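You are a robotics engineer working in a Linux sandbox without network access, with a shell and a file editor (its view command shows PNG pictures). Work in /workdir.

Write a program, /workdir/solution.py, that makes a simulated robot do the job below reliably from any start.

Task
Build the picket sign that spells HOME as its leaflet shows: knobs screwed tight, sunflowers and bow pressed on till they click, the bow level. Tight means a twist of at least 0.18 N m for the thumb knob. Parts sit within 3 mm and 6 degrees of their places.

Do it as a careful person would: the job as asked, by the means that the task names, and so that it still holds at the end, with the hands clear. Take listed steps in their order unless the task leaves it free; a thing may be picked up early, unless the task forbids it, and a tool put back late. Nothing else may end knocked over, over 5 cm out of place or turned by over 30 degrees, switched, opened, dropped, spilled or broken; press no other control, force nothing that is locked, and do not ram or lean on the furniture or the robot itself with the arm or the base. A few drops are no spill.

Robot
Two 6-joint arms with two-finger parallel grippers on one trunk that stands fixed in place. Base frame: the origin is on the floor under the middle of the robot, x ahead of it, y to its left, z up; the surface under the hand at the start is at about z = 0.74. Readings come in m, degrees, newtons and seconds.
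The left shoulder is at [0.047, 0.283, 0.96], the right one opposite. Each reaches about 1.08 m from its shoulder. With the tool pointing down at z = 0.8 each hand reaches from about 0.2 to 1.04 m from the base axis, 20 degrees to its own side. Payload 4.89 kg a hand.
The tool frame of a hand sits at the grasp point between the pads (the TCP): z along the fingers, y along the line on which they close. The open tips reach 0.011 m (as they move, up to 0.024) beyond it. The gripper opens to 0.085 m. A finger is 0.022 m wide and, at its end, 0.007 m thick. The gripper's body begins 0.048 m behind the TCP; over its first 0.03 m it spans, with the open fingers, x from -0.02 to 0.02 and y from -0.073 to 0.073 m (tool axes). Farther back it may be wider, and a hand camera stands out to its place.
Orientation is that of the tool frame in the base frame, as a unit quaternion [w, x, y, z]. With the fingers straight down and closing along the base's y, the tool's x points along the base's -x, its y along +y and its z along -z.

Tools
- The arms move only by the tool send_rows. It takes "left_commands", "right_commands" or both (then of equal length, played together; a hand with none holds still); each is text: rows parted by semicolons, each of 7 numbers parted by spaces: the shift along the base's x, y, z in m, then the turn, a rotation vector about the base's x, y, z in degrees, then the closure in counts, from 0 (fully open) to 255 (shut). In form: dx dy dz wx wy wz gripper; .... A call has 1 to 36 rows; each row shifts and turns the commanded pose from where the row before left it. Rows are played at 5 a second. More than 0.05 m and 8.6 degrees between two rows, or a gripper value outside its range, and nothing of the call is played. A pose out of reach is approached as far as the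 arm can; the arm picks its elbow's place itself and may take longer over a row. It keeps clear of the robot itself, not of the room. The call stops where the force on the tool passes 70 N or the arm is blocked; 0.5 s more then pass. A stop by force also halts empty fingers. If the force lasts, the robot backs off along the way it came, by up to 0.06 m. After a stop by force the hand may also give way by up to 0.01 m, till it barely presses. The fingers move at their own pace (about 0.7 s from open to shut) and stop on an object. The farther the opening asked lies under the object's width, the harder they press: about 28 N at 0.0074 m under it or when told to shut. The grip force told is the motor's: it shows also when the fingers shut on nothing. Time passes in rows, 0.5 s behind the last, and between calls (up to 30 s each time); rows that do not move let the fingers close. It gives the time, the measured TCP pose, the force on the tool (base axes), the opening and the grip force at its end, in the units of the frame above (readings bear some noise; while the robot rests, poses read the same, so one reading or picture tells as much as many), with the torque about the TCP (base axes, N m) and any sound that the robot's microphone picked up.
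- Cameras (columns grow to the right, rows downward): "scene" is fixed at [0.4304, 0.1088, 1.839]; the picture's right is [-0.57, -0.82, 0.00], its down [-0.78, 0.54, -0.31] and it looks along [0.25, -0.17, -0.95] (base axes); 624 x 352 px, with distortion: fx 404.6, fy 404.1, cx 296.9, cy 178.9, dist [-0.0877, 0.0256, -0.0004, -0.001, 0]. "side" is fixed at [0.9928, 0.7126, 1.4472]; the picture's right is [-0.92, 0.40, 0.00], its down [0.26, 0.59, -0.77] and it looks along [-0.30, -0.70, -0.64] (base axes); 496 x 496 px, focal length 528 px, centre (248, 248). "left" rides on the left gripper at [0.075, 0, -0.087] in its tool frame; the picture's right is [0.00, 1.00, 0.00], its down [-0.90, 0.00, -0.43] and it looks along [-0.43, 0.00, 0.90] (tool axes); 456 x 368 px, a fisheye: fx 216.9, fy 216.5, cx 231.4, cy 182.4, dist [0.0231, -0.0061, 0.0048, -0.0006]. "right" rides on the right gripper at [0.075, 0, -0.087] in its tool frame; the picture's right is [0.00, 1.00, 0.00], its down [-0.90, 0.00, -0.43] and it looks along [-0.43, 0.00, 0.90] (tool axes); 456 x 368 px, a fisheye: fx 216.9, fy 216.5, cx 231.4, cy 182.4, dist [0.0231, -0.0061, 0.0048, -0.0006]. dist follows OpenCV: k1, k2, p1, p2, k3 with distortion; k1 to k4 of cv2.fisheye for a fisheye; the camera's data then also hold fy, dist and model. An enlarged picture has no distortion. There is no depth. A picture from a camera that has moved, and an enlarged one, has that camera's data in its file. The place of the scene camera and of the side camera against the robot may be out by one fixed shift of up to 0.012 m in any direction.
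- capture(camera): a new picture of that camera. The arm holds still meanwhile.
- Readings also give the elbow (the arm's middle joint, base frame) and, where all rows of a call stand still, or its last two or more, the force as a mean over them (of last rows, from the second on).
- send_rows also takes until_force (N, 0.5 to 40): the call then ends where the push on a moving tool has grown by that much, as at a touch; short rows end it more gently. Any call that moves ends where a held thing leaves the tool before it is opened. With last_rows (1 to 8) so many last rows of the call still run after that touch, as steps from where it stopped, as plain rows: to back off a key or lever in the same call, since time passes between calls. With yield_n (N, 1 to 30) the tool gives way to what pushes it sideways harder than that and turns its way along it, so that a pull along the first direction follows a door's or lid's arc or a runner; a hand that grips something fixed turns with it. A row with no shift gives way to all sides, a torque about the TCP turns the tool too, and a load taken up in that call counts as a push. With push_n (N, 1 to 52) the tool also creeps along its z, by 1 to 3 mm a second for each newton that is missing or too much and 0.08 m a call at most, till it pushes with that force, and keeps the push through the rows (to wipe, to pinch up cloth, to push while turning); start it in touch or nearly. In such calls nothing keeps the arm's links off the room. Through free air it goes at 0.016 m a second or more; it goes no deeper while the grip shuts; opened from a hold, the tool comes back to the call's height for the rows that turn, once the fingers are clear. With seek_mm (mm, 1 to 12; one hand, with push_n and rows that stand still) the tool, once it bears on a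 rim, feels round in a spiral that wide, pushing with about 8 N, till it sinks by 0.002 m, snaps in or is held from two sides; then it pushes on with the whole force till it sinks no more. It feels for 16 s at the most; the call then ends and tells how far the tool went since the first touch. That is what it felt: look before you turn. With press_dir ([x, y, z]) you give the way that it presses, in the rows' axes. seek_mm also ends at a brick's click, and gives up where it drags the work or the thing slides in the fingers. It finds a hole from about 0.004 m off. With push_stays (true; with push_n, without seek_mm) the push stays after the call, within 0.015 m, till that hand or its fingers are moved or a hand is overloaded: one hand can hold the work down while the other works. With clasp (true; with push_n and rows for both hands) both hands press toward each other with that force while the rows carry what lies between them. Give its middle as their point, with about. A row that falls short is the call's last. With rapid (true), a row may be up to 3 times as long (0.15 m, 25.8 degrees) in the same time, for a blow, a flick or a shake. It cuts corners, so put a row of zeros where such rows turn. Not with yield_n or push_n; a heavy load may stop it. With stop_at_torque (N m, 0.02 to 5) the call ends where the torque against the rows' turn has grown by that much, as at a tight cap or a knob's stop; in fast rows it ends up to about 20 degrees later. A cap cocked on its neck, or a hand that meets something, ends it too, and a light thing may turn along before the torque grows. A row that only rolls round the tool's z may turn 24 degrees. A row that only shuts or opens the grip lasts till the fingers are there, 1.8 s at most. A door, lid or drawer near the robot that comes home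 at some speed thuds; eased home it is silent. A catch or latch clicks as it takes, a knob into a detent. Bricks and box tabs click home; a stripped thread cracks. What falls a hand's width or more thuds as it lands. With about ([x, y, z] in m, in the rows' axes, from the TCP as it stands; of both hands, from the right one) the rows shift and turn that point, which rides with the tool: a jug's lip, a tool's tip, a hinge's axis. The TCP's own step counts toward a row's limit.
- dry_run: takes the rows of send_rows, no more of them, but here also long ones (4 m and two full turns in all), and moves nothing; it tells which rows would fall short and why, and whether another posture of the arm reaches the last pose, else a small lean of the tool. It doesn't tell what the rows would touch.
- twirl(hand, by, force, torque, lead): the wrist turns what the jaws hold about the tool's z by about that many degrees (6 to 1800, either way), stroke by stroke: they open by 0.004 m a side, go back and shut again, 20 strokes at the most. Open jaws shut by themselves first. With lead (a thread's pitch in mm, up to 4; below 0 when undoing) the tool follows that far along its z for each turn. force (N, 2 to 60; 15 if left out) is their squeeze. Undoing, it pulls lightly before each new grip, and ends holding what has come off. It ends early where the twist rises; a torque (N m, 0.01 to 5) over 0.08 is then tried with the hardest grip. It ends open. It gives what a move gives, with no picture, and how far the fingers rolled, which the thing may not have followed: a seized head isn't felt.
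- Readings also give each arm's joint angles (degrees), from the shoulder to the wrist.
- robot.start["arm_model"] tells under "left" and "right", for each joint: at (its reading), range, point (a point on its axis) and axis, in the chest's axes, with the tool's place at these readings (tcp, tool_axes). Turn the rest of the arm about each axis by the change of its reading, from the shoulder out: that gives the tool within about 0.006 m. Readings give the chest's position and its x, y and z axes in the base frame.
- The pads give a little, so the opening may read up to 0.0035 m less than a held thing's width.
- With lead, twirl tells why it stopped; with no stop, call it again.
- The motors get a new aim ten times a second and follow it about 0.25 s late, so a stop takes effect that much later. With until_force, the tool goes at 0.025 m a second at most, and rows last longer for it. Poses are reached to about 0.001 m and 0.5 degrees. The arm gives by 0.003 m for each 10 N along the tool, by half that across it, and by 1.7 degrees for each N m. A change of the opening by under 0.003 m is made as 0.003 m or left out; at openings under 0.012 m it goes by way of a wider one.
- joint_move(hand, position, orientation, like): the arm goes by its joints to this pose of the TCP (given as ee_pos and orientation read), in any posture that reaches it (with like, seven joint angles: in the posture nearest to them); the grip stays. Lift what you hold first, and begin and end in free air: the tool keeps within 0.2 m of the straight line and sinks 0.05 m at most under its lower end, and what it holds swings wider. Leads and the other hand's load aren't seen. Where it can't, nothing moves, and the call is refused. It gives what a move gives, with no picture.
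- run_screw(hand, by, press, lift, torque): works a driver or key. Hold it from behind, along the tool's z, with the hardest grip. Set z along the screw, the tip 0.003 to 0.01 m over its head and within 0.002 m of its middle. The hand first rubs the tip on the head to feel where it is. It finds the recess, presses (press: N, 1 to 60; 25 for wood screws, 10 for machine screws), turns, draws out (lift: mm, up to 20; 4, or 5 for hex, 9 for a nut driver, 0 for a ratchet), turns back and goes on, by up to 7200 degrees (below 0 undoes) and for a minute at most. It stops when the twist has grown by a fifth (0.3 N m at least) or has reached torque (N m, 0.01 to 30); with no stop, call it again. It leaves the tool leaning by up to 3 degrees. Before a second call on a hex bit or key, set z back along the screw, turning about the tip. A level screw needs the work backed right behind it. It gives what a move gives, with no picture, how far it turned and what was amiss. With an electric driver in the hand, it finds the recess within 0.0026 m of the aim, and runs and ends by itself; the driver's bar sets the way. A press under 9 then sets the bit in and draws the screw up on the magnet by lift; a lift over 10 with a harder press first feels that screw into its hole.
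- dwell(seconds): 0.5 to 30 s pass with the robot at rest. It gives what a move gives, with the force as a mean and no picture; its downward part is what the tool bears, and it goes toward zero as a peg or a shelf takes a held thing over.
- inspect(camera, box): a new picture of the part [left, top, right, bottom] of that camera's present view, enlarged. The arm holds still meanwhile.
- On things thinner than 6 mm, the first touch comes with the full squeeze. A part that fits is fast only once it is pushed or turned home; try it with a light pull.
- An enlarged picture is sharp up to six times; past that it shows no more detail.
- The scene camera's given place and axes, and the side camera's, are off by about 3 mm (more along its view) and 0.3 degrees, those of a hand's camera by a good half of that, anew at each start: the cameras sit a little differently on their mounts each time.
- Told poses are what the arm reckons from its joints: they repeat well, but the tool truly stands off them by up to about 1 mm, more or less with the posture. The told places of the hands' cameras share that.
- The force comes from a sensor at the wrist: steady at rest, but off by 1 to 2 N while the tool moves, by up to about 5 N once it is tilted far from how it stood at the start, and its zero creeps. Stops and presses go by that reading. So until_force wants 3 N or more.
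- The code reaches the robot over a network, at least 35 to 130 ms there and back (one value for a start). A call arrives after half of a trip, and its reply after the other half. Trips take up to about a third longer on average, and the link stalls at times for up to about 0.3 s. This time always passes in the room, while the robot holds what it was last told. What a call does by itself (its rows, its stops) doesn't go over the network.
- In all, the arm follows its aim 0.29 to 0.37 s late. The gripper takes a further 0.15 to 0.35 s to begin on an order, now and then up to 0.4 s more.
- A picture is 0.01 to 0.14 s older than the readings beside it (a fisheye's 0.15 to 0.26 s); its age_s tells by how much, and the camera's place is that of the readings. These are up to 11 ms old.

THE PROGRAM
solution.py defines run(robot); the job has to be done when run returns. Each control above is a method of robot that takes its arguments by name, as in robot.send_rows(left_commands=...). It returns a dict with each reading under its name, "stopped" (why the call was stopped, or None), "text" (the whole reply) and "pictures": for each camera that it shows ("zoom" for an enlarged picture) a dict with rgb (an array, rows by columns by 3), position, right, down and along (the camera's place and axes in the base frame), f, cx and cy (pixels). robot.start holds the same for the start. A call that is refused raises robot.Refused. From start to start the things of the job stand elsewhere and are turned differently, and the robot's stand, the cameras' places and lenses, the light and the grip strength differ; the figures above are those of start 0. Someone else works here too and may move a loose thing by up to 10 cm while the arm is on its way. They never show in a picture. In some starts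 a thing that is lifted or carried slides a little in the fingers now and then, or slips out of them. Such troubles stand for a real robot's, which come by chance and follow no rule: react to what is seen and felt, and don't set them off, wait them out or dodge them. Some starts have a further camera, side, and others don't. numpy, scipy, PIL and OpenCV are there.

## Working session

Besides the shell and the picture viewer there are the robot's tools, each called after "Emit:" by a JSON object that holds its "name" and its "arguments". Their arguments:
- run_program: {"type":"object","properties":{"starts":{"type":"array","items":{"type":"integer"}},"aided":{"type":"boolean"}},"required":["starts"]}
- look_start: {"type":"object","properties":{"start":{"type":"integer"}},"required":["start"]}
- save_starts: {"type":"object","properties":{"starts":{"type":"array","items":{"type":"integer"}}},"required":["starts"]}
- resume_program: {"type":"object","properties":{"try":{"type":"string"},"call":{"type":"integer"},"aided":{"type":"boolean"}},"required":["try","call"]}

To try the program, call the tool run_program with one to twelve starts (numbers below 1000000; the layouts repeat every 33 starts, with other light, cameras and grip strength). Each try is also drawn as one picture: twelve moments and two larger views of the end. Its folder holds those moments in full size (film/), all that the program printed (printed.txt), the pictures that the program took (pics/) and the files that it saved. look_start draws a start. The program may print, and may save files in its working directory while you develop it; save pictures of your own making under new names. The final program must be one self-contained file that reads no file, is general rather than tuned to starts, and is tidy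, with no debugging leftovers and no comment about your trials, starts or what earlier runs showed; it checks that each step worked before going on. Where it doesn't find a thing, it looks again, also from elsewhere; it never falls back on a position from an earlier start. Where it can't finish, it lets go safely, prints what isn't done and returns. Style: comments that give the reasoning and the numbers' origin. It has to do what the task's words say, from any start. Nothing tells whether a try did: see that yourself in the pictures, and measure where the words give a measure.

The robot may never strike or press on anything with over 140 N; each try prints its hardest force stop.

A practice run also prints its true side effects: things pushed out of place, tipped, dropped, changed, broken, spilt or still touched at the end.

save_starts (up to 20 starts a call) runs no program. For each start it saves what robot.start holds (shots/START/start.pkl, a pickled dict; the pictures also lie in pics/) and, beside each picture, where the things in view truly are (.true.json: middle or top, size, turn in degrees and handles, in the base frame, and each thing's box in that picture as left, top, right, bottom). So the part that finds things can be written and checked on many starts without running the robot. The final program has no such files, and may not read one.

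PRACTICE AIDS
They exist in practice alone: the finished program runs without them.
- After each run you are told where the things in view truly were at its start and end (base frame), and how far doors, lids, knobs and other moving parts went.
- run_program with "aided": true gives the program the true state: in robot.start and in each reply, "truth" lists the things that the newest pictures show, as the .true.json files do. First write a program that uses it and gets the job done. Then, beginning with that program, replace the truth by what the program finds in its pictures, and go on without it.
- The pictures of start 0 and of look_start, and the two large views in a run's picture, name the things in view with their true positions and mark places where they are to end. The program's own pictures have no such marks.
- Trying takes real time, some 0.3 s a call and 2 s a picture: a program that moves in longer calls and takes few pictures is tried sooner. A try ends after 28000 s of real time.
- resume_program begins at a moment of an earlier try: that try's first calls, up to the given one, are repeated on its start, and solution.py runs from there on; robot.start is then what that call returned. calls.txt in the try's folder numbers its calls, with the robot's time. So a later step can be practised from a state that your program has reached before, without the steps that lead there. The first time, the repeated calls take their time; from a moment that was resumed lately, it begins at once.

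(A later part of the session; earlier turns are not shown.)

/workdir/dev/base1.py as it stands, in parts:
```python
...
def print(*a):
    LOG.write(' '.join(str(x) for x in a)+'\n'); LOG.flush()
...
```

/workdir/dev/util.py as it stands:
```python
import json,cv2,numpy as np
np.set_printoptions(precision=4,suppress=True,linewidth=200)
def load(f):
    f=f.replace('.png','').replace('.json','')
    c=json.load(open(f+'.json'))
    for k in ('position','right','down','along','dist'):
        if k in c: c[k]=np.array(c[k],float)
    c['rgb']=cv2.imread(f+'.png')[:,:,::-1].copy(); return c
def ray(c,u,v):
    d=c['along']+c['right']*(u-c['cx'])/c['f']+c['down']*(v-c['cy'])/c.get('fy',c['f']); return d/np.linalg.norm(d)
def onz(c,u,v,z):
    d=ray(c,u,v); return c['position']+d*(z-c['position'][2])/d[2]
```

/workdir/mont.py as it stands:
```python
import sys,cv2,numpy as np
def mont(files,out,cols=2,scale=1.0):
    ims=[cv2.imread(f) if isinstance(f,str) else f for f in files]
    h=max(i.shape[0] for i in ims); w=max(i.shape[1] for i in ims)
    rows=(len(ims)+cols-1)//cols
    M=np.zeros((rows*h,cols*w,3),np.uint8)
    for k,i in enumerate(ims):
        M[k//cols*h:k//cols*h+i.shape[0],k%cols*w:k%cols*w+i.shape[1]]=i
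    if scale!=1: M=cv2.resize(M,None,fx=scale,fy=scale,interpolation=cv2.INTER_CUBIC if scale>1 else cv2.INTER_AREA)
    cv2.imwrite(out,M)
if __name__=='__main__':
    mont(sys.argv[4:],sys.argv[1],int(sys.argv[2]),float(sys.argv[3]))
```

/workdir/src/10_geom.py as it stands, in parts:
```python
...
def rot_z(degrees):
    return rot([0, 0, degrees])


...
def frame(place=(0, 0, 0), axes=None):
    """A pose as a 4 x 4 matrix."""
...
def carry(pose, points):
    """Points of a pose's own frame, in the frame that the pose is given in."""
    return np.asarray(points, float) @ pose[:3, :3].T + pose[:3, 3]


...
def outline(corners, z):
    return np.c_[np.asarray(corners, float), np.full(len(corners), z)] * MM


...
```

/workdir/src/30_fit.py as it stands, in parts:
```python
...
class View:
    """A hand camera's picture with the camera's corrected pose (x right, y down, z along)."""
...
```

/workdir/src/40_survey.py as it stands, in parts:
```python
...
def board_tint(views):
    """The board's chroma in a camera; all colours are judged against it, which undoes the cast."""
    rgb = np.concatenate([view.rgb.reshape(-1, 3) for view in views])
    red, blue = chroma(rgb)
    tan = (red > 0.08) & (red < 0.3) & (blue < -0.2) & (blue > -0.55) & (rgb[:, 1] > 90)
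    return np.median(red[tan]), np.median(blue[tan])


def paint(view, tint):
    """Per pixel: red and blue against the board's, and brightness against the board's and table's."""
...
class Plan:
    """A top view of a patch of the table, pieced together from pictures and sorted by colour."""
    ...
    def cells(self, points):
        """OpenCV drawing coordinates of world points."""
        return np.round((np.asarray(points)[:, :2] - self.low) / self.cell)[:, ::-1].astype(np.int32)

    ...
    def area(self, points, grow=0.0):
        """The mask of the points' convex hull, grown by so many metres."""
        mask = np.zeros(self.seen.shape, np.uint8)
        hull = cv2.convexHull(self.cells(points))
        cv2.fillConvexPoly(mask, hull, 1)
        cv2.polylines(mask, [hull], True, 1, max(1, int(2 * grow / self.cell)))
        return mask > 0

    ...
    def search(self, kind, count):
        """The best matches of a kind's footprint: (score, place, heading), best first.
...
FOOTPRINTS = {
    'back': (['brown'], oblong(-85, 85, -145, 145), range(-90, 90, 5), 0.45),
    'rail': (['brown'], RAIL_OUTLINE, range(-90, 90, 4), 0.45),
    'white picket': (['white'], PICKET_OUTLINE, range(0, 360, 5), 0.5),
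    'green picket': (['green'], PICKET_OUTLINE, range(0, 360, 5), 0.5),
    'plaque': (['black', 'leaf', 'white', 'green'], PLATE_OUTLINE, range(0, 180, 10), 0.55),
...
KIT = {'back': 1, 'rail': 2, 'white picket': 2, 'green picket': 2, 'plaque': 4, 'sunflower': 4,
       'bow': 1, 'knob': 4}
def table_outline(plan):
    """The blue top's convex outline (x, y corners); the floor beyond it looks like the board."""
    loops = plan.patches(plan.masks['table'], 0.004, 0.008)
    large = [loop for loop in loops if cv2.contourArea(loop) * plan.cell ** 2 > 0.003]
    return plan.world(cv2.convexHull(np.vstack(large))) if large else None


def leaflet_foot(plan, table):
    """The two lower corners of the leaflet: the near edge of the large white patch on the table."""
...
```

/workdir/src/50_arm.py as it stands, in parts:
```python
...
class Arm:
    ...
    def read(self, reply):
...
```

```bash
cd /workdir && cat src/40_survey.py src/50_arm.py dev/x_survey.py dev/vis.py
```

```text
# ---------------------------------------------------------------- finding things by colour

TABLE_Z = 0.74  # the told height of the surface
BOARD_Z = TABLE_Z + 0.009  # the kit lies on a 9 mm board
PLAN_Z = BOARD_Z + 0.014  # most parts have their top face within 3 mm of this height


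def chroma(rgb):
    """Logarithms of red and of blue over green; the 6 keeps noise in the dark from looking gaudy."""
    logs = np.log(rgb + 6)
    return logs[..., 0] - logs[..., 1], logs[..., 2] - logs[..., 1]


def board_tint(views):
    """The board's chroma in a camera; all colours are judged against it, which undoes the cast."""
    rgb = np.concatenate([view.rgb.reshape(-1, 3) for view in views])
    red, blue = chroma(rgb)
    tan = (red > 0.08) & (red < 0.3) & (blue < -0.2) & (blue > -0.55) & (rgb[:, 1] > 90)
    return np.median(red[tan]), np.median(blue[tan])


def paint(view, tint):
    """Per pixel: red and blue against the board's, and brightness against the board's and table's."""
    rgb = cv2.GaussianBlur(view.rgb, (0, 0), 0.8)
    red, blue = chroma(rgb)
    red, blue, light = red - tint[0], blue - tint[1], rgb.mean(2)
    board = (np.hypot(red, blue) < 0.07) & (light > 50)
    table = (np.hypot(red + 0.29, blue - 0.42) < 0.09) & (light > 60)
    levels = np.r_[light[board], light[table] / 1.2]
    return np.dstack([red, blue, light / (np.median(levels) if len(levels) > 500 else 140)])


class Plan:
    """A top view of a patch of the table, pieced together from pictures and sorted by colour."""

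    def __init__(self, views, low, high, cell, height=PLAN_Z):
        self.low, self.cell, self.height = np.asarray(low, float), cell, height
        xs, ys = (np.arange(a, b, cell) for a, b in zip(low, high))
        points = np.stack(np.broadcast_arrays(xs[:, None], ys[None], height), -1)
        colour = np.zeros(points.shape, np.float32)
        best = np.full(points.shape[:2], 0.45)  # cosine of the flattest sight line still used
        for view in views:
            pixels = view.project(points)
            rays = view.eye - points
            steep = rays[..., 2] / np.linalg.norm(rays, axis=2)
            coarse = points[::4, ::4]
            hidden = view.blocked(coarse.reshape(-1, 3), view.gripper, margin=2 * MM)
            hidden = np.kron(hidden.reshape(coarse.shape[:2]), np.ones((4, 4), bool))
            use = view.inside(pixels) & ~hidden[:len(xs), :len(ys)] & (steep > best)
            if view.fisheye is not None:  # the lens's rim is dark
                use &= np.linalg.norm(pixels - view.centre, axis=2) < 0.97 * view.focal[0]
            colour[use] = cv2.remap(view.paint, pixels.astype(np.float32), None,
                                    cv2.INTER_LINEAR)[use]
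            best[use] = steep[use]
        self.seen = best > 0.45
        self.masks = {name: mask & self.seen for name, mask in self.sort(colour).items()}
        self.open = self.seen.copy()

    @staticmethod
    def sort(colour):
        """Colour classes. Against the board (0, 0, 1) the table is about (-0.29, 0.42, 1.2), white
        paint (-0.15, 0.25, 1.5), green paint (-0.29, 0.1, 1.1), the back and rails (0.1, 0.06,
        0.7), black parts (-0.16, 0.3, 0.2 to 0.8 with their sheen) and petals (0.2, -0.7, 0.9)."""
        red, blue, light = np.moveaxis(colour, -1, 0)
        bluish = (blue - red > 0.57) & (blue > 0.26)
        grey = (blue > 0.15) & (red < -0.04) & (blue + 1.3 * red > -0.12) & ~bluish
        greenish = (red < -0.17) & (blue + 1.3 * red <= -0.12)
        return {
            'table': bluish & (light > 0.45),
            'board': (np.hypot(red, blue) < 0.09) & (light > 0.6),
            'white': (blue > 0.1) & (red < -0.05) & ~bluish & ~greenish & (light > 0.95),
            'green': greenish & (light > 0.5),
            'leaf': greenish & (blue < 0.1) & (red < -0.33),
            'brown': (red + blue > 0.085) & (red > 0.02) & (red < 0.3) & (light < 1.05),
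            'black': (grey & (light < 0.85)) | ((light < 0.4) & (blue > 0.08) & (red < 0.05)),
            'yellow': (blue < -0.3) & (red > 0.03),
            'red': (red > 0.12) & (blue > 0.12) & (red + blue > 0.36),
        }

    def cells(self, points):
        """OpenCV drawing coordinates of world points."""
        return np.round((np.asarray(points)[:, :2] - self.low) / self.cell)[:, ::-1].astype(np.int32)

    def world(self, cells):
        return np.asarray(cells, float).reshape(-1, 2)[:, ::-1] * self.cell + self.low

    def area(self, points, grow=0.0):
        """The mask of the points' convex hull, grown by so many metres."""
        mask = np.zeros(self.seen.shape, np.uint8)
        hull = cv2.convexHull(self.cells(points))
        cv2.fillConvexPoly(mask, hull, 1)
        cv2.polylines(mask, [hull], True, 1, max(1, int(2 * grow / self.cell)))
        return mask > 0

    def patches(self, mask, close, clean):
        """Outlines of a mask's patches, largest first, with gaps closed and specks removed."""
        mask = mask.astype(np.uint8)
        for operation, size in ((cv2.MORPH_CLOSE, close), (cv2.MORPH_OPEN, clean)):
            mask = cv2.morphologyEx(mask, operation, np.ones((int(size / self.cell) | 1,) * 2))
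        loops = cv2.findContours(mask, cv2.RETR_EXTERNAL, cv2.CHAIN_APPROX_SIMPLE)[0]
        return sorted(loops, key=cv2.contourArea, reverse=True)

    def search(self, kind, count):
        """The best matches of a kind's footprint: (score, place, heading), best first.

        The score is how much of the footprint has the kind's colours, less how much of a 7 mm
        band round it has them too. Each match is struck out, so nothing is found twice.
        """
        colours, corners, turns, least = FOOTPRINTS[kind]
        mask = (np.any([self.masks[name] for name in colours], 0) & self.open).astype(np.float32)
        shape = outline(corners, 0)
        half = int((np.linalg.norm(shape, axis=1).max() + 0.012) / self.cell)
        score, turn_of = np.zeros(mask.shape), np.zeros(mask.shape)
        for turn in turns:
            body = np.zeros((2 * half + 1,) * 2, np.uint8)
            spots = (shape @ rot_z(turn).T)[:, 1::-1] / self.cell + half
            cv2.fillPoly(body, [np.round(spots * 8).astype(np.int32)], 1, shift=3)
            distance = cv2.distanceTransform(1 - body, cv2.DIST_L2, 3) * self.cell
            band = (distance > 0.002) & (distance < 0.009)
            response = cv2.filter2D(mask, -1, body / body.sum() - band / band.sum(),
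                                    borderType=cv2.BORDER_CONSTANT)
            turn_of[response > score] = turn
            score = np.maximum(score, response)
        matches = []
        while len(matches) < count and score.max() > least:
            row, column = np.unravel_index(score.argmax(), score.shape)
            place = np.r_[self.world([column, row])[0], self.height]
            matches.append((score[row, column], place, turn_of[row, column]))
            footprint = carry(frame(place, rot_z(turn_of[row, column])), shape)
            self.open &= ~self.area(footprint, 0.004)
            score[self.area(footprint, 0.4 * np.ptp(shape, axis=0)[:2].min())] = 0
        return matches


def disc(radius):
    return ring(radius, 0)[:, :2] / MM


# kind: colour classes, footprint in mm, turns to try and the least score. The large kinds come
# first, since their holes and shadows could pass for small parts.
FOOTPRINTS = {
    'back': (['brown'], oblong(-85, 85, -145, 145), range(-90, 90, 5), 0.45),
    'rail': (['brown'], RAIL_OUTLINE, range(-90, 90, 4), 0.45),
    'white picket': (['white'], PICKET_OUTLINE, range(0, 360, 5), 0.5),
    'green picket': (['green'], PICKET_OUTLINE, range(0, 360, 5), 0.5),
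    'plaque': (['black', 'leaf', 'white', 'green'], PLATE_OUTLINE, range(0, 180, 10), 0.55),
    'sunflower': (['yellow'], disc(17), [0], 0.35),
    'bow': (['red'], oblong(-7, 7, -23, 23), range(0, 180, 10), 0.22),
    'knob': (['black'], disc(14), [0], 0.45),
}
KIT = {'back': 1, 'rail': 2, 'white picket': 2, 'green picket': 2, 'plaque': 4, 'sunflower': 4,
       'bow': 1, 'knob': 4}


def table_outline(plan):
    """The blue top's convex outline (x, y corners); the floor beyond it looks like the board."""
    loops = plan.patches(plan.masks['table'], 0.004, 0.008)
    large = [loop for loop in loops if cv2.contourArea(loop) * plan.cell ** 2 > 0.003]
    return plan.world(cv2.convexHull(np.vstack(large))) if large else None


def leaflet_foot(plan, table):
    """The two lower corners of the leaflet: the near edge of the large white patch on the table."""
    sheet = plan.masks['white'] & plan.area(table)
    for loop in plan.patches(sheet, 0.012, 0.0)[:1]:
        if cv2.contourArea(loop) * plan.cell ** 2 < 0.02:
            break
        hull = plan.world(cv2.approxPolyDP(cv2.convexHull(loop), 0.006 / plan.cell, True))
        sides = [(a, b) for a, b in zip(hull, np.roll(hull, -1, 0)) if abs(a[1] - b[1]) > 0.2]
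        if sides:
            return min(sides, key=lambda side: side[0][0] + side[1][0]), hull
    return None


# ---------------------------------------------------------------- one arm with its camera

DOWN = np.diag([-1.0, 1.0, -1.0])  # fingers down, closing along y, camera on the robot's side
FULL_OPENING = 0.085


def lean_and_spin(axes):
    """A tool orientation as a lean (rotation vector) after a spin about the vertical."""
    lean = swing(-UP, axes[:, 2])
    return lean, heading(rot(lean).T @ axes @ DOWN)


class Arm:
    def __init__(self, robot, side):
        self.robot, self.side, self.sense = robot, side, 1 if side == 'left' else -1
        start = robot.start
        self.read(start)
        self.closure = 0
        self.correction, self.tint = np.eye(4), None
        self.lens = start['pictures'][side]
        model = start['arm_model'][side]
        chest = frame(start['chest position'], np.array(start['chest axes']).T)
        self.base = carry(chest, model['point'][0])
        axes = chest[:3, :3] @ np.array(model['tool_axes']).T
        tool = frame(self.pose[:3, 3], Rotation.from_matrix(axes).as_matrix())
        self.mount = inverse(tool) @ View(self.lens, np.eye(4), self.opening).told

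    def read(self, reply):
        w, x, y, z = reply[self.side + '_orientation']
        self.pose = frame(reply[self.side + '_ee_pos'], Rotation.from_quat([x, y, z, w]).as_matrix())
        self.force = np.array(reply.get(self.side + '_mean force', reply[self.side + '_ft_force']))
        self.torque = np.array(reply[self.side + '_ft_torque'])
        self.opening = reply[self.side + '_width']
        self.reply = reply
        note('   ', self.side[0], reply['time_s'], (self.pose[:3, 3] * 1000).round(1), 'f', self.force.round(1), 'tq', self.torque, 'w', self.opening, *[l[:170] for l in reply['text'].split('\n') if not l.startswith(('left_', 'right_', 'chest', 'time', 'left joints', 'right joints'))], level=2)  #DEV
        return reply

    def posture(self, pose):
        """How far the arm is stretched (1 is straight), the last joint's turn and the arm's bearing.

        From the arm's model: 0.242 m from the wrist to the TCP, wrist links of 0.1 and 0.134 m,
        and 0.817 m of upper arm and forearm.
        """
        wrist = pose[:3, 3] - 0.242 * pose[:3, 2] - self.base
        aside = np.arcsin(min(1.0, 0.134 / np.hypot(*wrist[:2])))
        bearing = np.degrees(np.arctan2(wrist[1], wrist[0]) + self.sense * aside)
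        across = rot_z(bearing)[:, 1]
        link = unit(np.cross(pose[:3, 2], across))
        span = wrist - 0.1 * link
        stretch = np.linalg.norm(span - across * (span @ across)) / 0.817
        return stretch, np.degrees(np.arctan2(-link @ pose[:3, 1], -link @ pose[:3, 0])), bearing

    def reaches(self, pose):
        """Within reach, with the elbow still bent by 12 degrees and the wrist off its stops."""
        stretch, twist, _ = self.posture(pose)
        return 0.25 < stretch < 0.9945 and abs(twist) < 171

    def path(self, start, goal, step=0.045):
        """Poses on the straight way, spinning the way round that the wrist's stops allow."""
        ends = []
        for pose in (start, goal):
            lean, spin = lean_and_spin(pose[:3, :3])
            _, twist, bearing = self.posture(pose)
            ends.append(np.r_[pose[:3, 3], lean, spin + 360 * round((twist + bearing - spin) / 360)])
        change = ends[1] - ends[0]
        turn = np.linalg.norm(change[3:6]) + abs(change[6])
        count = int(np.ceil(max(np.linalg.norm(change[:3]) / step, turn / 8.2, 1e-6)))
        stations = ends[0] + change * np.linspace(0, 1, count + 1)[:, None]
        return [frame(s[:3], rot(s[3:6]) @ rot_z(s[6]) @ DOWN) for s in stations]

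    def play(self, rows, **options):
        """Send rows of six numbers with the present closure; returns why they stopped, if so."""
        for first in range(0, len(rows), 36):
            text = '; '.join(' '.join(f'{value:.5f}' for value in row) + f' {self.closure}'
                             for row in rows[first:first + 36])
            self.read(self.robot.send_rows(**{self.side + '_commands': text}, **options))
            if self.reply['stopped']:
                return self.reply['stopped']
        return None

    def move(self, *goals, step=0.045, rest=2, **options):
        """Go through poses; the still rows at the end let the arm and its pictures catch up."""
        rows = []
        for start, goal in zip((self.pose,) + goals, goals):
            poses = self.path(start, goal, step)
            rows += [np.r_[b[:3, 3] - a[:3, 3], rotvec(b[:3, :3] @ a[:3, :3].T)]
                     for a, b in zip(poses, poses[1:])]
        return self.play(rows + [np.zeros(6)] * rest, **options)

    def settle(self, goal):
        """Friction leaves the arm up to 0.6 mm off its aim, so repeat the move till it is close."""
        for _ in range(6):
            self.move(goal, rest=1)
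            if (np.linalg.norm((self.pose - goal)[:2, 3]) < 0.35 * MM
                    and np.linalg.norm(rotvec(self.pose[:3, :3] @ goal[:3, :3].T)) < 0.25):
                break

    def slide(self, shift, step=0.03, rest=0, **options):
        """Shift the commanded pose, so that a press keeps its force and the aim its correction."""
        count = max(1, int(np.ceil(np.linalg.norm(shift) / step)))
        row = np.r_[np.asarray(shift, float) / count, 0, 0, 0]
        return self.play([row] * count + [np.zeros(6)] * rest, **options)

    def aim_jaws(self, opening):
        self.closure = int(np.clip(round(255 * (1 - opening / FULL_OPENING)), 0, 255))

    def jaws(self, opening):
        self.aim_jaws(opening)
        self.play([np.zeros(6)] * 2)

    def picture(self, points=None):
        """A whole picture, or an enlarged one that takes in the points (six times at most)."""
        if points is None:
            shot = self.robot.capture(camera=self.side)['pictures'][self.side]
        else:
            whole = View(self.lens, self.mount, self.opening)
            whole.camera = self.pose @ self.mount
            size = np.array(whole.rgb.shape[1::-1])
            # Beyond 150 px from the middle an undistorted picture would get too coarse.
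            pixels = np.clip(whole.project(points), whole.centre - 150, whole.centre + 150)
            middle = (pixels.min(0) + pixels.max(0)) / 2
            half = max(np.ptp(pixels, axis=0).max() / 2, size[0] / 14)
            box = np.r_[np.maximum(middle - half, 0), np.minimum(middle + half, size - 1)]
            reply = self.robot.inspect(camera=self.side, box=[int(value) for value in box])
            shot = reply['pictures']['zoom']
        view = View(shot, self.mount, self.opening, self.correction)
        if self.tint is not None:
            view.paint = paint(view, self.tint)
        keep(self, shot, view)  #DEV
        return view
def run(robot):
    arms=[Arm(robot,'left'),Arm(robot,'right')]
    park=lambda a:a.move(frame([0.42,0.48*a.sense,1.02],DOWN))
    park(arms[1])
    for a,ys in zip(arms,((0.04,0.24,0.43),(-0.2,-0.38,-0.54))):
        for y in ys:
            a.move(frame([0.72,y,1.03],rot_z(90*a.sense)@DOWN)); a.picture()
        park(a)
import glob,json,sys,time
exec(''.join(open(f).read() for f in sorted(glob.glob('/workdir/src/[1-4]*.py'))))
np.set_printoptions(precision=3,suppress=True,linewidth=200)
sys.path.insert(0,'/workdir/dev'); sys.path.insert(0,'/workdir')
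from util import load
from mont import mont
import pickle
def mount_of(start,side):
    c=start['pictures'][side]; m=start['arm_model'][side]
    T=frame(start[side+'_ee_pos'],Rotation.from_matrix(np.array(m['tool_axes']).T).as_matrix())
    A=Rotation.from_matrix(np.array([c['right'],c['down'],c['along']]).T).as_matrix()
    return inverse(T)@frame(c['position'],A)
def draw(view,model,pose,others=(),s=2,reach=1.0,grip=False):
    im=cv2.resize(view.rgb.astype(np.uint8)[:,:,::-1],None,fx=s,fy=s,interpolation=cv2.INTER_CUBIC).copy()
    for L in model.layers:
        p,n=contour(view,L,pose,others)
        if len(p)<4: continue
        o,w=find_edges(view,L,p,n,reach*MM)
        for u,oo,ww in zip(view.project(p),o,w):
            cv2.circle(im,tuple(np.round(((u+.5)*s-.5)*16).astype(int).tolist()),12,(0,255,0) if ww>.3 and abs(oo)<.4*MM*reach else (0,0,255),-1,cv2.LINE_AA,4)
    if grip:
        for so,T in view.gripper:
            w=carry(T,so.corners)
            if (view.local(w)[:,2]>0.005).all(): cv2.polylines(im,[cv2.convexHull(((view.project(w)+.5)*s).astype(np.int32))],True,(255,255,0),1)
    return im
def rect(view,pose,z,hx,hy,res=0.1,grid=5):
    xs=np.arange(hx,-hx,-res); ys=np.arange(hy,-hy,-res)
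    P=np.stack(np.broadcast_arrays(xs[:,None],ys[None,:],z),-1)*MM
    im=view.colours(view.project(carry(pose,P))).astype(np.uint8)[:,:,::-1].copy()
    if grid:
        for x in range(-200,201,grid):
            for y in range(-200,201,grid):
                cv2.circle(im,(int(round((hy-y)/res)),int(round((hx-x)/res))),2 if x==0 or y==0 else 1,(255,0,255),-1)
    return im
def show(T): return '%s tilt %.2f head %.2f'%((T[:3,3]*1000).round(2),tilt(T),heading(T))
```

```bash
cd /workdir && ls runs/007_start4 runs/007_start4/film && cat runs/007_start4/full.txt | cut -c1-250 && cat runs/007_start14/full.txt | cut -c1-250; cat runs/007_start4/calls.txt | cut -c1-200
```

```text
runs/007_start4:
calls.txt
film
film.png
full.txt
log.txt
pics
printed.txt
solution.py
v000.pkl
v001.pkl
v002.pkl
v003.pkl
v004.pkl
v005.pkl

runs/007_start4/film:
00_0s.png
01_0s.png
02_6s.png
03_6s.png
04_6s.png
05_14s.png
06_14s.png
07_20s.png
08_20s.png
09_20s.png
10_23s.png
11_23s.png
    l 0.0 [ 648.2  260.5 1062.4] f [0. 0. 0.] tq [0. 0. 0.] w 0.0851
    r 0.0 [ 576.5 -154.9 1083.6] f [0. 0. 0.] tq [0. 0. 0.] w 0.0851
    r 2.7 [ 425.5 -465.2 1021.9] f [-2.2 -6.  -1.1] tq [-0.06  0.04 -0.01] w 0.0851 the right forearm leant on something, up to 40 N stops so far: 1 stopped in row 11 (right hand): the arm was blocked (forearm on something outside); the commanded pos
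    l 6.0 [ 719.3   40.2 1030.9] f [-0.   0.2  0.2] tq [-0.06  0.    0.02] w 0.0851 the right forearm leant on something, up to 14 N stops so far: 1
    view 0
    l 8.3 [ 719.9  240.6 1029.6] f [ 0.4  1.1 -0.1] tq [-0.06  0.05  0.01] w 0.0851 the right forearm leant on something, up to 18 N stops so far: 1
    view 1
    l 10.6 [ 719.5  430.3 1030.3] f [-0.   0.8 -0.3] tq [-0.08 -0.04 -0.01] w 0.0851 the right forearm leant on something, up to 17 N stops so far: 1
    view 2
    l 14.2 [ 420.6  478.9 1019.2] f [-0.1  0.5 -0.4] tq [-0.04  0.11  0.  ] w 0.0851 the right forearm leant on something, up to 16 N stops so far: 1
    r 17.8 [ 719.6 -200.8 1030.4] f [0.2 0.4 0.4] tq [-0.05 -0.02  0.01] w 0.0851 the right forearm leant on something, up to 13 N stops so far: 1
    view 3
    r 19.9 [ 719.9 -380.  1029.7] f [-0.1 -0.3  0.1] tq [-0.04 -0.01 -0.01] w 0.0851 stops so far: 1
    view 4
    r 21.3 [ 720.8 -429.6 1030.1] f [0.9 3.4 1. ] tq [-0.33  0.08 -0.01] w 0.0851 the right forearm leant on something, up to 167 N hardest press of base, trunk or arm so far: 157 N stops so far: 2 stopped in row 4 (right hand): the arm was blocked (
    view 5
    r 22.5 [ 699.8 -430.5 1030.1] f [-0.1  0.3  0.2] tq [-0.03 -0.01 -0.02] w 0.0851 the right forearm leant on something, up to 43 N hardest press of base, trunk or arm so far: 157 N stops so far: 3 stopped in row 3 (right hand): the arm was blocked
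    l 0.0 [ 498.1  257.2 1076.2] f [0. 0. 0.] tq [0. 0. 0.] w 0.0851
    r 0.0 [ 529.5 -184.8 1020.5] f [0. 0. 0.] tq [0. 0. 0.] w 0.0851
    r 3.1 [ 424.5 -454.5 1019.3] f [-2.2 -6.1  0.4] tq [-0.01 -0.03  0.  ] w 0.0851 the right forearm leant on something, up to 40 N stops so far: 1 stopped in row 9 (right hand): the arm was blocked (forearm on something outside); the commanded pose
    l 6.4 [ 720.2   38.8 1030. ] f [0.1 0.1 0.2] tq [-0.09 -0.09 -0.01] w 0.0851 stops so far: 1
    view 0
    l 8.6 [ 720.1  240.  1030.1] f [-0.3  0.9  0. ] tq [-0.06 -0.02  0.  ] w 0.0851 stops so far: 1
    view 1
    l 10.8 [ 720.2  430.3 1030.4] f [ 0.1  0.6 -0.4] tq [-0.04  0.07 -0.01] w 0.0851 stops so far: 1
    view 2
    l 14.4 [ 420.7  478.8 1019.7] f [-0.2  0.4 -0.2] tq [ 0.    0.   -0.02] w 0.0851 stops so far: 1
    r 17.9 [ 719.6 -199.8 1029.6] f [0.5 0.3 0.1] tq [ 0.   -0.03  0.02] w 0.0851 stops so far: 1
    view 3
    r 20.1 [ 720.4 -380.5 1030.5] f [0.1 0.  0.1] tq [-0.12  0.01  0.01] w 0.0851 stops so far: 1
    view 4
    r 22.1 [ 719.8 -419.8 1028.7] f [ 0.4  0.2 -0.3] tq [-0.03  0.04  0.02] w 0.0851 the right forearm leant on something, up to 167 N hardest press of base, trunk or arm so far: 158 N stops so far: 2 stopped in row 4 (right hand): the arm was blocke
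    view 5
    r 23.7 [ 642.6 -433.6 1026.1] f [ 0.3  0.1 -0.2] tq [-0.01  0.03  0.01] w 0.0851 the right forearm leant on something, up to 26 N hardest press of base, trunk or arm so far: 158 N stops so far: 3 stopped in row 5 (right hand): the arm was blocked
1 2.7 s send_rows
2 6.0 s send_rows
3 6.2 s capture
4 8.3 s send_rows
5 8.4 s capture
6 10.6 s send_rows
7 10.7 s capture
8 14.2 s send_rows
9 17.8 s send_rows
10 17.9 s capture
11 19.9 s send_rows
12 20.0 s capture
13 21.3 s send_rows
14 21.4 s capture
15 22.5 s send_rows
```

View /workdir/runs/007_start4/film.png

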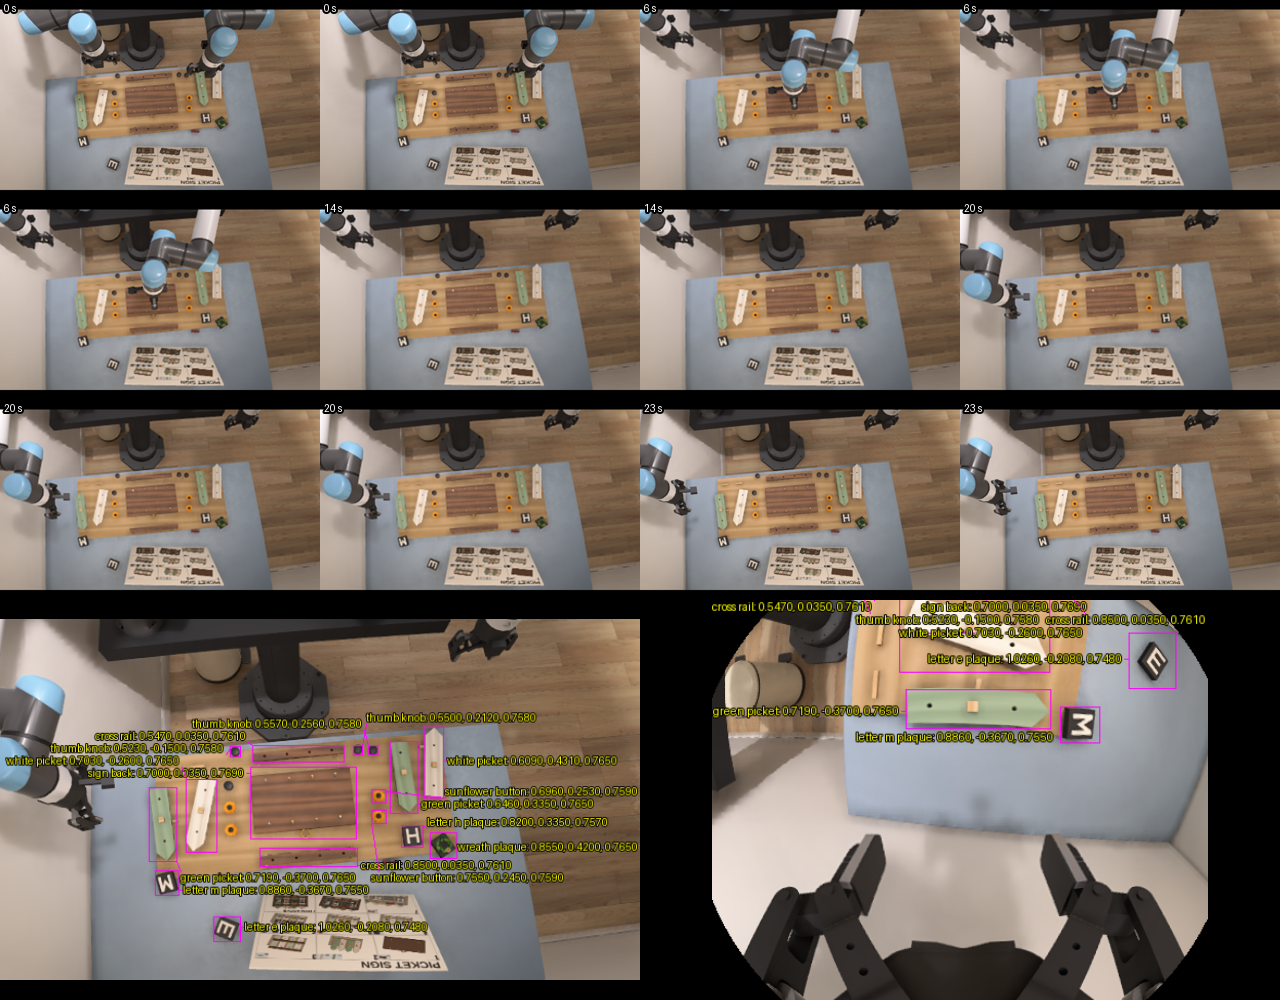

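```bash
cd /workdir && cat dev/util.py; python3 -c "
import pickle,numpy as np
s=pickle.load(open('shots/4/start.pkl','rb'))
print(s.keys()); print(s['arm_model']['right']); print(s['right_elbow'], s['right_ee_pos'])
"; ls shots/4 shots/4/pics; cat shots/4/pics/*scene*.true.json | head -c 1500
```

```text
import json,cv2,numpy as np
np.set_printoptions(precision=4,suppress=True,linewidth=200)
def load(f):
    f=f.replace('.png','').replace('.json','')
    c=json.load(open(f+'.json'))
    for k in ('position','right','down','along','dist'):
        if k in c: c[k]=np.array(c[k],float)
    c['rgb']=cv2.imread(f+'.png')[:,:,::-1].copy(); return c
def ray(c,u,v):
    d=c['along']+c['right']*(u-c['cx'])/c['f']+c['down']*(v-c['cy'])/c.get('fy',c['f']); return d/np.linalg.norm(d)
def onz(c,u,v,z):
    d=ray(c,u,v); return c['position']+d*(z-c['position'][2])/d[2]
dict_keys(['stopped', 'text', 'time_s', 'left_ee_pos', 'left_orientation', 'left_ft_force', 'left_ft_torque', 'left_width', 'left_grasp_force', 'left_joint angles', 'left_elbow', 'right_ee_pos', 'right_orientation', 'right_ft_force', 'right_ft_torque', 'right_width', 'right_grasp_force', 'right_joint angles', 'right_elbow', 'chest position', 'chest axes', 'pictures', 'arm_model'])
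{'at': [13.82, 10.34, 0.0, 87.33, 97.69, 89.99, 13.81], 'range': [[-170.0, 170.0], [-95.0, 112.0], [0.0, 0.0], [2.0, 164.0], [-66.0, 273.0], [-170.0, 170.0], [-175.0, 175.0]], 'point': [[0.06, -0.42, 0.0], [0.027, -0.286, 0.0], [0.027, -0.286, 0.0], [0.1324, -0.395, 0.4181], [0.5097, -0.3022, 0.3657], [0.4794, -0.1789, 0.3657], [0.5765, -0.155, 0.2658]], 'axis': [[0.0, 0.0, 1.0], [-0.2388, 0.9711, 0.0], [0.0, 0.0, 0.0], [-0.2388, 0.9711, 0.0], [0.2388, -0.9711, 0.0], [-0.9711, -0.2388, -0.0003], [0.0002, 0.0001, -1.0]], 'slides': [False, False, False, False, False, False, False], 'tcp': [0.5765, -0.155, 0.1237], 'tool_axes': [[-1.0, -0.0002, -0.0002], [-0.0002, 1.0, 0.0001], [0.0002, 0.0001, -1.0]]}
[0.1321, -0.3949, 1.3779] [0.5765, -0.1549, 1.0836]
shots/4:
pics
start.pkl

shots/4/pics:
000_left.json
000_left.png
000_left.true.json
000_right.json
000_right.png
000_right.true.json
000_scene.json
000_scene.png
000_scene.true.json
000_side.json
000_side.png
000_side.true.json
{"time_s": 0.0, "things": [{"name": "sign back", "centre": [0.7, 0.035, 0.769], "size": [0.29, 0.197, 0.04], "yaw": -90.0, "tilt": 0, "foot_top_z": [0.749, 0.789], "box": [244, 144, 347, 214]}, {"name": "white picket", "centre": [0.609, 0.431, 0.765], "size": [0.052, 0.213, 0.016], "yaw": 80.0, "tilt": 0, "foot_top_z": [0.757, 0.773], "box": [413, 118, 432, 174]}, {"name": "green picket", "centre": [0.646, 0.335, 0.765], "size": [0.052, 0.213, 0.016], "yaw": -90.0, "tilt": 0, "foot_top_z": [0.757, 0.773], "box": [380, 120, 407, 189]}, {"name": "white picket", "centre": [0.703, -0.26, 0.765], "size": [0.052, 0.213, 0.016], "yaw": -103.0, "tilt": 4, "foot_top_z": [0.749, 0.78], "box": [181, 156, 211, 227]}, {"name": "green picket", "centre": [0.719, -0.37, 0.765], "size": [0.052, 0.213, 0.016], "yaw":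 -84.0, "tilt": 0, "foot_top_z": [0.757, 0.773], "box": [145, 164, 172, 236]}, {"name": "cross rail", "centre": [0.547, 0.035, 0.761], "size": [0.27, 0.026, 0.009], "yaw": -90.0, "tilt": 0, "foot_top_z": [0.757, 0.766], "box": [246, 123, 335, 139]}, {"name": "cross rail", "centre": [0.85, 0.035, 0.761], "size": [0.27, 0.026, 0.009], "yaw": -90.0, "tilt": 0, "foot_top_z": [0.757, 0.766], "box": [253, 223, 348, 241]}, {"name": "letter h plaque", "centre": [0.82, 0.335, 0.757], "size": [0.05, 0.056, 0.016], "yaw": -90.0, "tilt": 0, "foot_top_z": [0.749, 0.765], "box": [391, 201, 412, 222]}, {"name": "wreath plaque", "centre": [0.855, 0.42, 0.765], "size": [0.05, 0.056, 0.032], "yaw": 
```

```bash
cd /workdir && cat >> dev/vis.py <<'EOF'
def lv(run,n):
    d=pickle.load(open(glob.glob('/workdir/runs/%s/v%03d.pkl'%(run,n))[0],'rb'))
    v=View(d['shot'],d['mount'],d['opening'],d['correction']); v.side=d['side']; v.number=n; v.time=d['time']
    if d['tint'] is not None: v.paint=paint(v,d['tint'])
    return v
def truth(start):
    for cam in ('scene','side'):
        f='/workdir/shots/%d/pics/000_%s.true.json'%(start%33,cam)
        try: yield from json.load(open(f))['things']; return
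        except FileNotFoundError: pass
COL={'table':(200,130,60),'board':(110,170,210),'white':(255,255,255),'green':(120,220,120),'leaf':(0,120,0),'brown':(30,50,110),'black':(30,30,30),'yellow':(0,220,255),'red':(0,0,255)}
def planpic(plan):
    im=np.full(plan.seen.shape+(3,),(128,0,128),np.uint8); im[plan.seen]=(128,128,128)
    for k,c in COL.items(): im[plan.masks[k]]=c
    return im
EOF
cat > dev/t5.py <<'EOF'
exec(open('/workdir/dev/vis.py').read())
ims=[]
for s in (1,4,5,6,7,11,14,18):
    vs=[lv('007_start%d'%s,i) for i in range(6)]
    for side in ('left','right'):
        own=[v for v in vs if v.side==side]; t=board_tint(own)
        for v in own: v.paint=paint(v,t)
    t0=time.time()
    plan=Plan(vs,(0.25,-0.85),(1.3,0.75),0.002)
    t1=time.time()
    table=table_outline(plan)
    im=planpic(plan)
    cv2.polylines(im,[plan.cells(table)],True,(0,0,255),1)
    lf=leaflet_foot(plan,table)
    plan.open&=plan.area(table,0.02)
    if lf:
        cv2.polylines(im,[plan.cells(lf[1])],True,(255,0,255),1); cv2.polylines(im,[plan.cells(np.array(lf[0]))],False,(255,0,255),3)
        plan.open&=~plan.area(lf[1],0.004)
    tr=list(truth(s)); by=tr[0]['centre']
    print(s,'back',by,'table y rel',table[:,1].min()-by[1],table[:,1].max()-by[1],'x',table[:,0].min()-by[0],'leaflet',None if not lf else (np.array(lf[0])-by[:2]).ravel())
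    out=[]
    for kind,n in KIT.items():
        m=plan.search(kind,n)
        out.append('%s %s'%(kind[:7],' '.join('%.2f'%a[0] for a in m)))
        for sc,p,h in m:
            cv2.polylines(im,[plan.cells(carry(frame(p,rot_z(h)),outline(FOOTPRINTS[kind][1],0)))],True,(255,0,255),1)
    print('   ',' | '.join(out),'t %.1f %.1f'%(t1-t0,time.time()-t1))
    ims.append(im[::-1,::-1])
cv2.imwrite('m.png',np.vstack([np.hstack(ims[0:2]),np.hstack(ims[2:4])]))
cv2.imwrite('m2.png',np.vstack([np.hstack(ims[4:6]),np.hstack(ims[6:8])]))
EOF
python3 dev/t5.py
```

```text
1 back [0.647, 0.021, 0.769] table y rel -0.597 0.615 x -0.18100000000000005 leaflet [-0.179 -0.427 -0.171  0.523]
    back  | rail  | white p  | green p  | plaque  | sunflow  | bow  | knob 0.58 0.57 0.54 0.53 t 0.4 3.5
4 back [0.7, 0.035, 0.769] table y rel -0.611 0.603 x -0.18999999999999995 leaflet [-0.182 -0.171 -0.184  0.425]
    back  | rail  | white p  | green p 0.88 | plaque 0.68 | sunflow  | bow  | knob 0.58 0.57 0.57 0.57 t 0.4 3.4
5 back [0.6, -0.015, 0.769] table y rel -0.615 0.611 x -0.18399999999999994 leaflet [-0.182  0.263 -0.18   0.495]
    back  | rail 0.80 | white p 0.95 | green p 0.93 | plaque  | sunflow 0.84 0.54 | bow  | knob 0.75 0.74 0.55 0.54 t 0.4 3.4
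6 back [0.7, -0.015, 0.769] table y rel -0.615 0.609 x -0.18799999999999994 leaflet [ 0.168 -0.409 -0.184  0.317]
    back  | rail 0.72 0.57 | white p 0.97 | green p 0.97 | plaque  | sunflow 0.88 0.75 | bow  | knob 0.77 0.70 0.63 0.57 t 0.4 3.4
7 back [0.65, -0.015, 0.769] table y rel -0.609 0.609 x -0.18200000000000005 leaflet [-0.182 -0.197 -0.18   0.459]
    back  | rail  | white p 0.55 | green p 0.96 | plaque  | sunflow  | bow  | knob 0.64 0.62 0.60 0.54 t 0.4 3.4
11 back [0.75, -0.065, 0.769] table y rel -0.613 0.6130000000000002 x -0.19399999999999995 leaflet [ 0.164 -0.307  0.128  0.299]
    back 0.92 | rail 0.86 | white p 0.93 0.85 | green p 0.96 0.89 | plaque 0.84 0.72 | sunflow 0.92 0.92 0.91 0.90 | bow  | knob 0.73 0.72 0.71 0.62 t 0.4 3.4
14 back [0.55, 0.035, 0.769] table y rel -0.611 0.603 x -0.18200000000000005 leaflet [ 0.244 -0.265  0.262  0.153]
    back 0.93 | rail 0.84 0.81 | white p 0.88 0.87 | green p 0.97 0.95 | plaque 0.84 0.81 0.80 0.65 | sunflow 0.90 0.88 0.88 0.79 | bow 0.54 | knob 0.95 0.80 0.79 0.78 t 0.4 3.5
18 back [0.75, -0.115, 0.769] table y rel -0.609 0.6150000000000001 x -0.18799999999999994 leaflet [ 0.136 -0.459 -0.186  0.471]
    back 0.47 | rail  | white p 0.98 | green p 0.96 | plaque  | sunflow 0.88 0.81 | bow  | knob 0.80 0.65 0.64 0.62 t 0.4 3.5
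```

View /workdir/m.png

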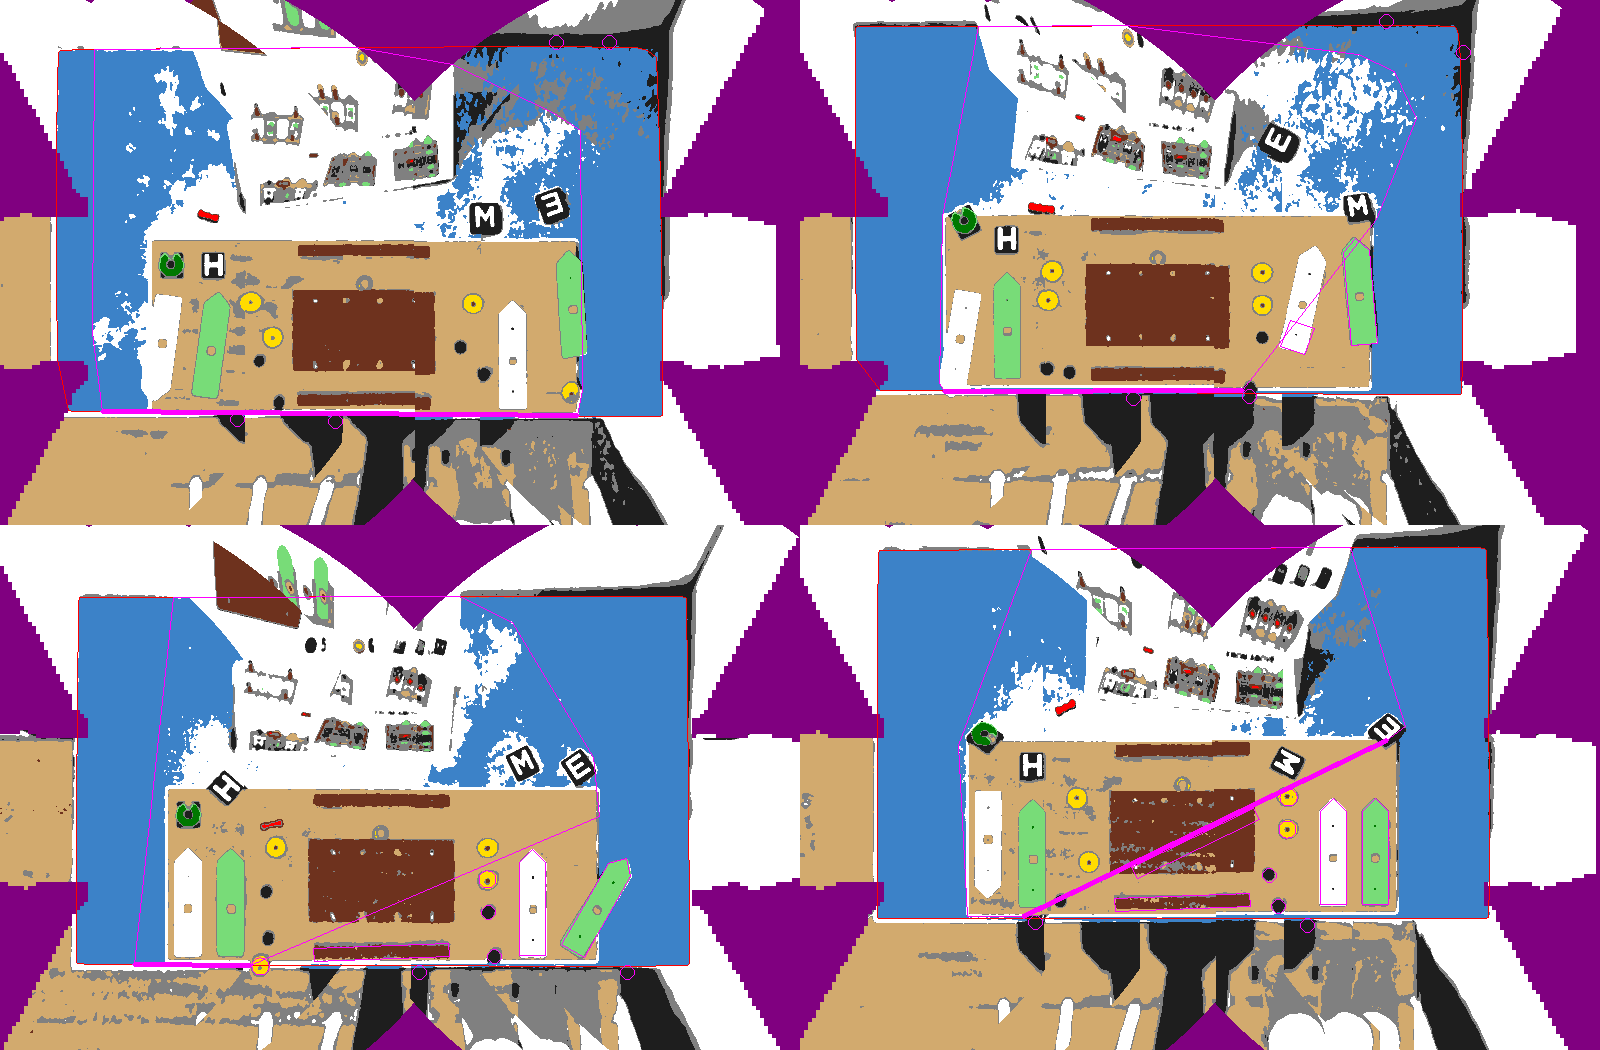

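```bash
cd /workdir && sed -i 's/        self.seen = best > 0.45/        self.colour = colour  #DEV\n        self.seen = best > 0.45/' src/40_survey.py && cat > dev/t6.py <<'EOF'
exec(open('/workdir/dev/vis.py').read())
import matplotlib; matplotlib.use('Agg'); import matplotlib.pyplot as plt
fig,ax=plt.subplots(4,4,figsize=(18,13))
for i,s in enumerate((1,4,5,6,7,11,14,18)):
    vs=[lv('007_start%d'%s,i) for i in range(6)]
    for side in ('left','right'):
        own=[v for v in vs if v.side==side]; t=board_tint(own)
        for v in own: v.paint=paint(v,t)
    tr=list(truth(s)); b=np.array(tr[0]['centre'])
    plan=Plan(vs,b[:2]+(-0.17,-0.59),b[:2]+(0.5,0.59),0.002)
    c=plan.colour
    ax.flat[2*i].imshow((c[...,1]-c[...,0])[::-1,::-1],vmin=0.2,vmax=0.8,cmap='turbo')
    ax.flat[2*i+1].imshow((c[...,2])[::-1,::-1],vmin=0.6,vmax=1.8,cmap='turbo')
plt.tight_layout(); plt.savefig('m.png',dpi=90)
EOF
python3 dev/t6.py
```

```text
Traceback (most recent call last):
  File "/workdir/dev/t6.py", line 2, in <module>
    import matplotlib; matplotlib.use('Agg'); import matplotlib.pyplot as plt
    ^^^^^^^^^^^^^^^^^
ModuleNotFoundError: No module named 'matplotlib'
```

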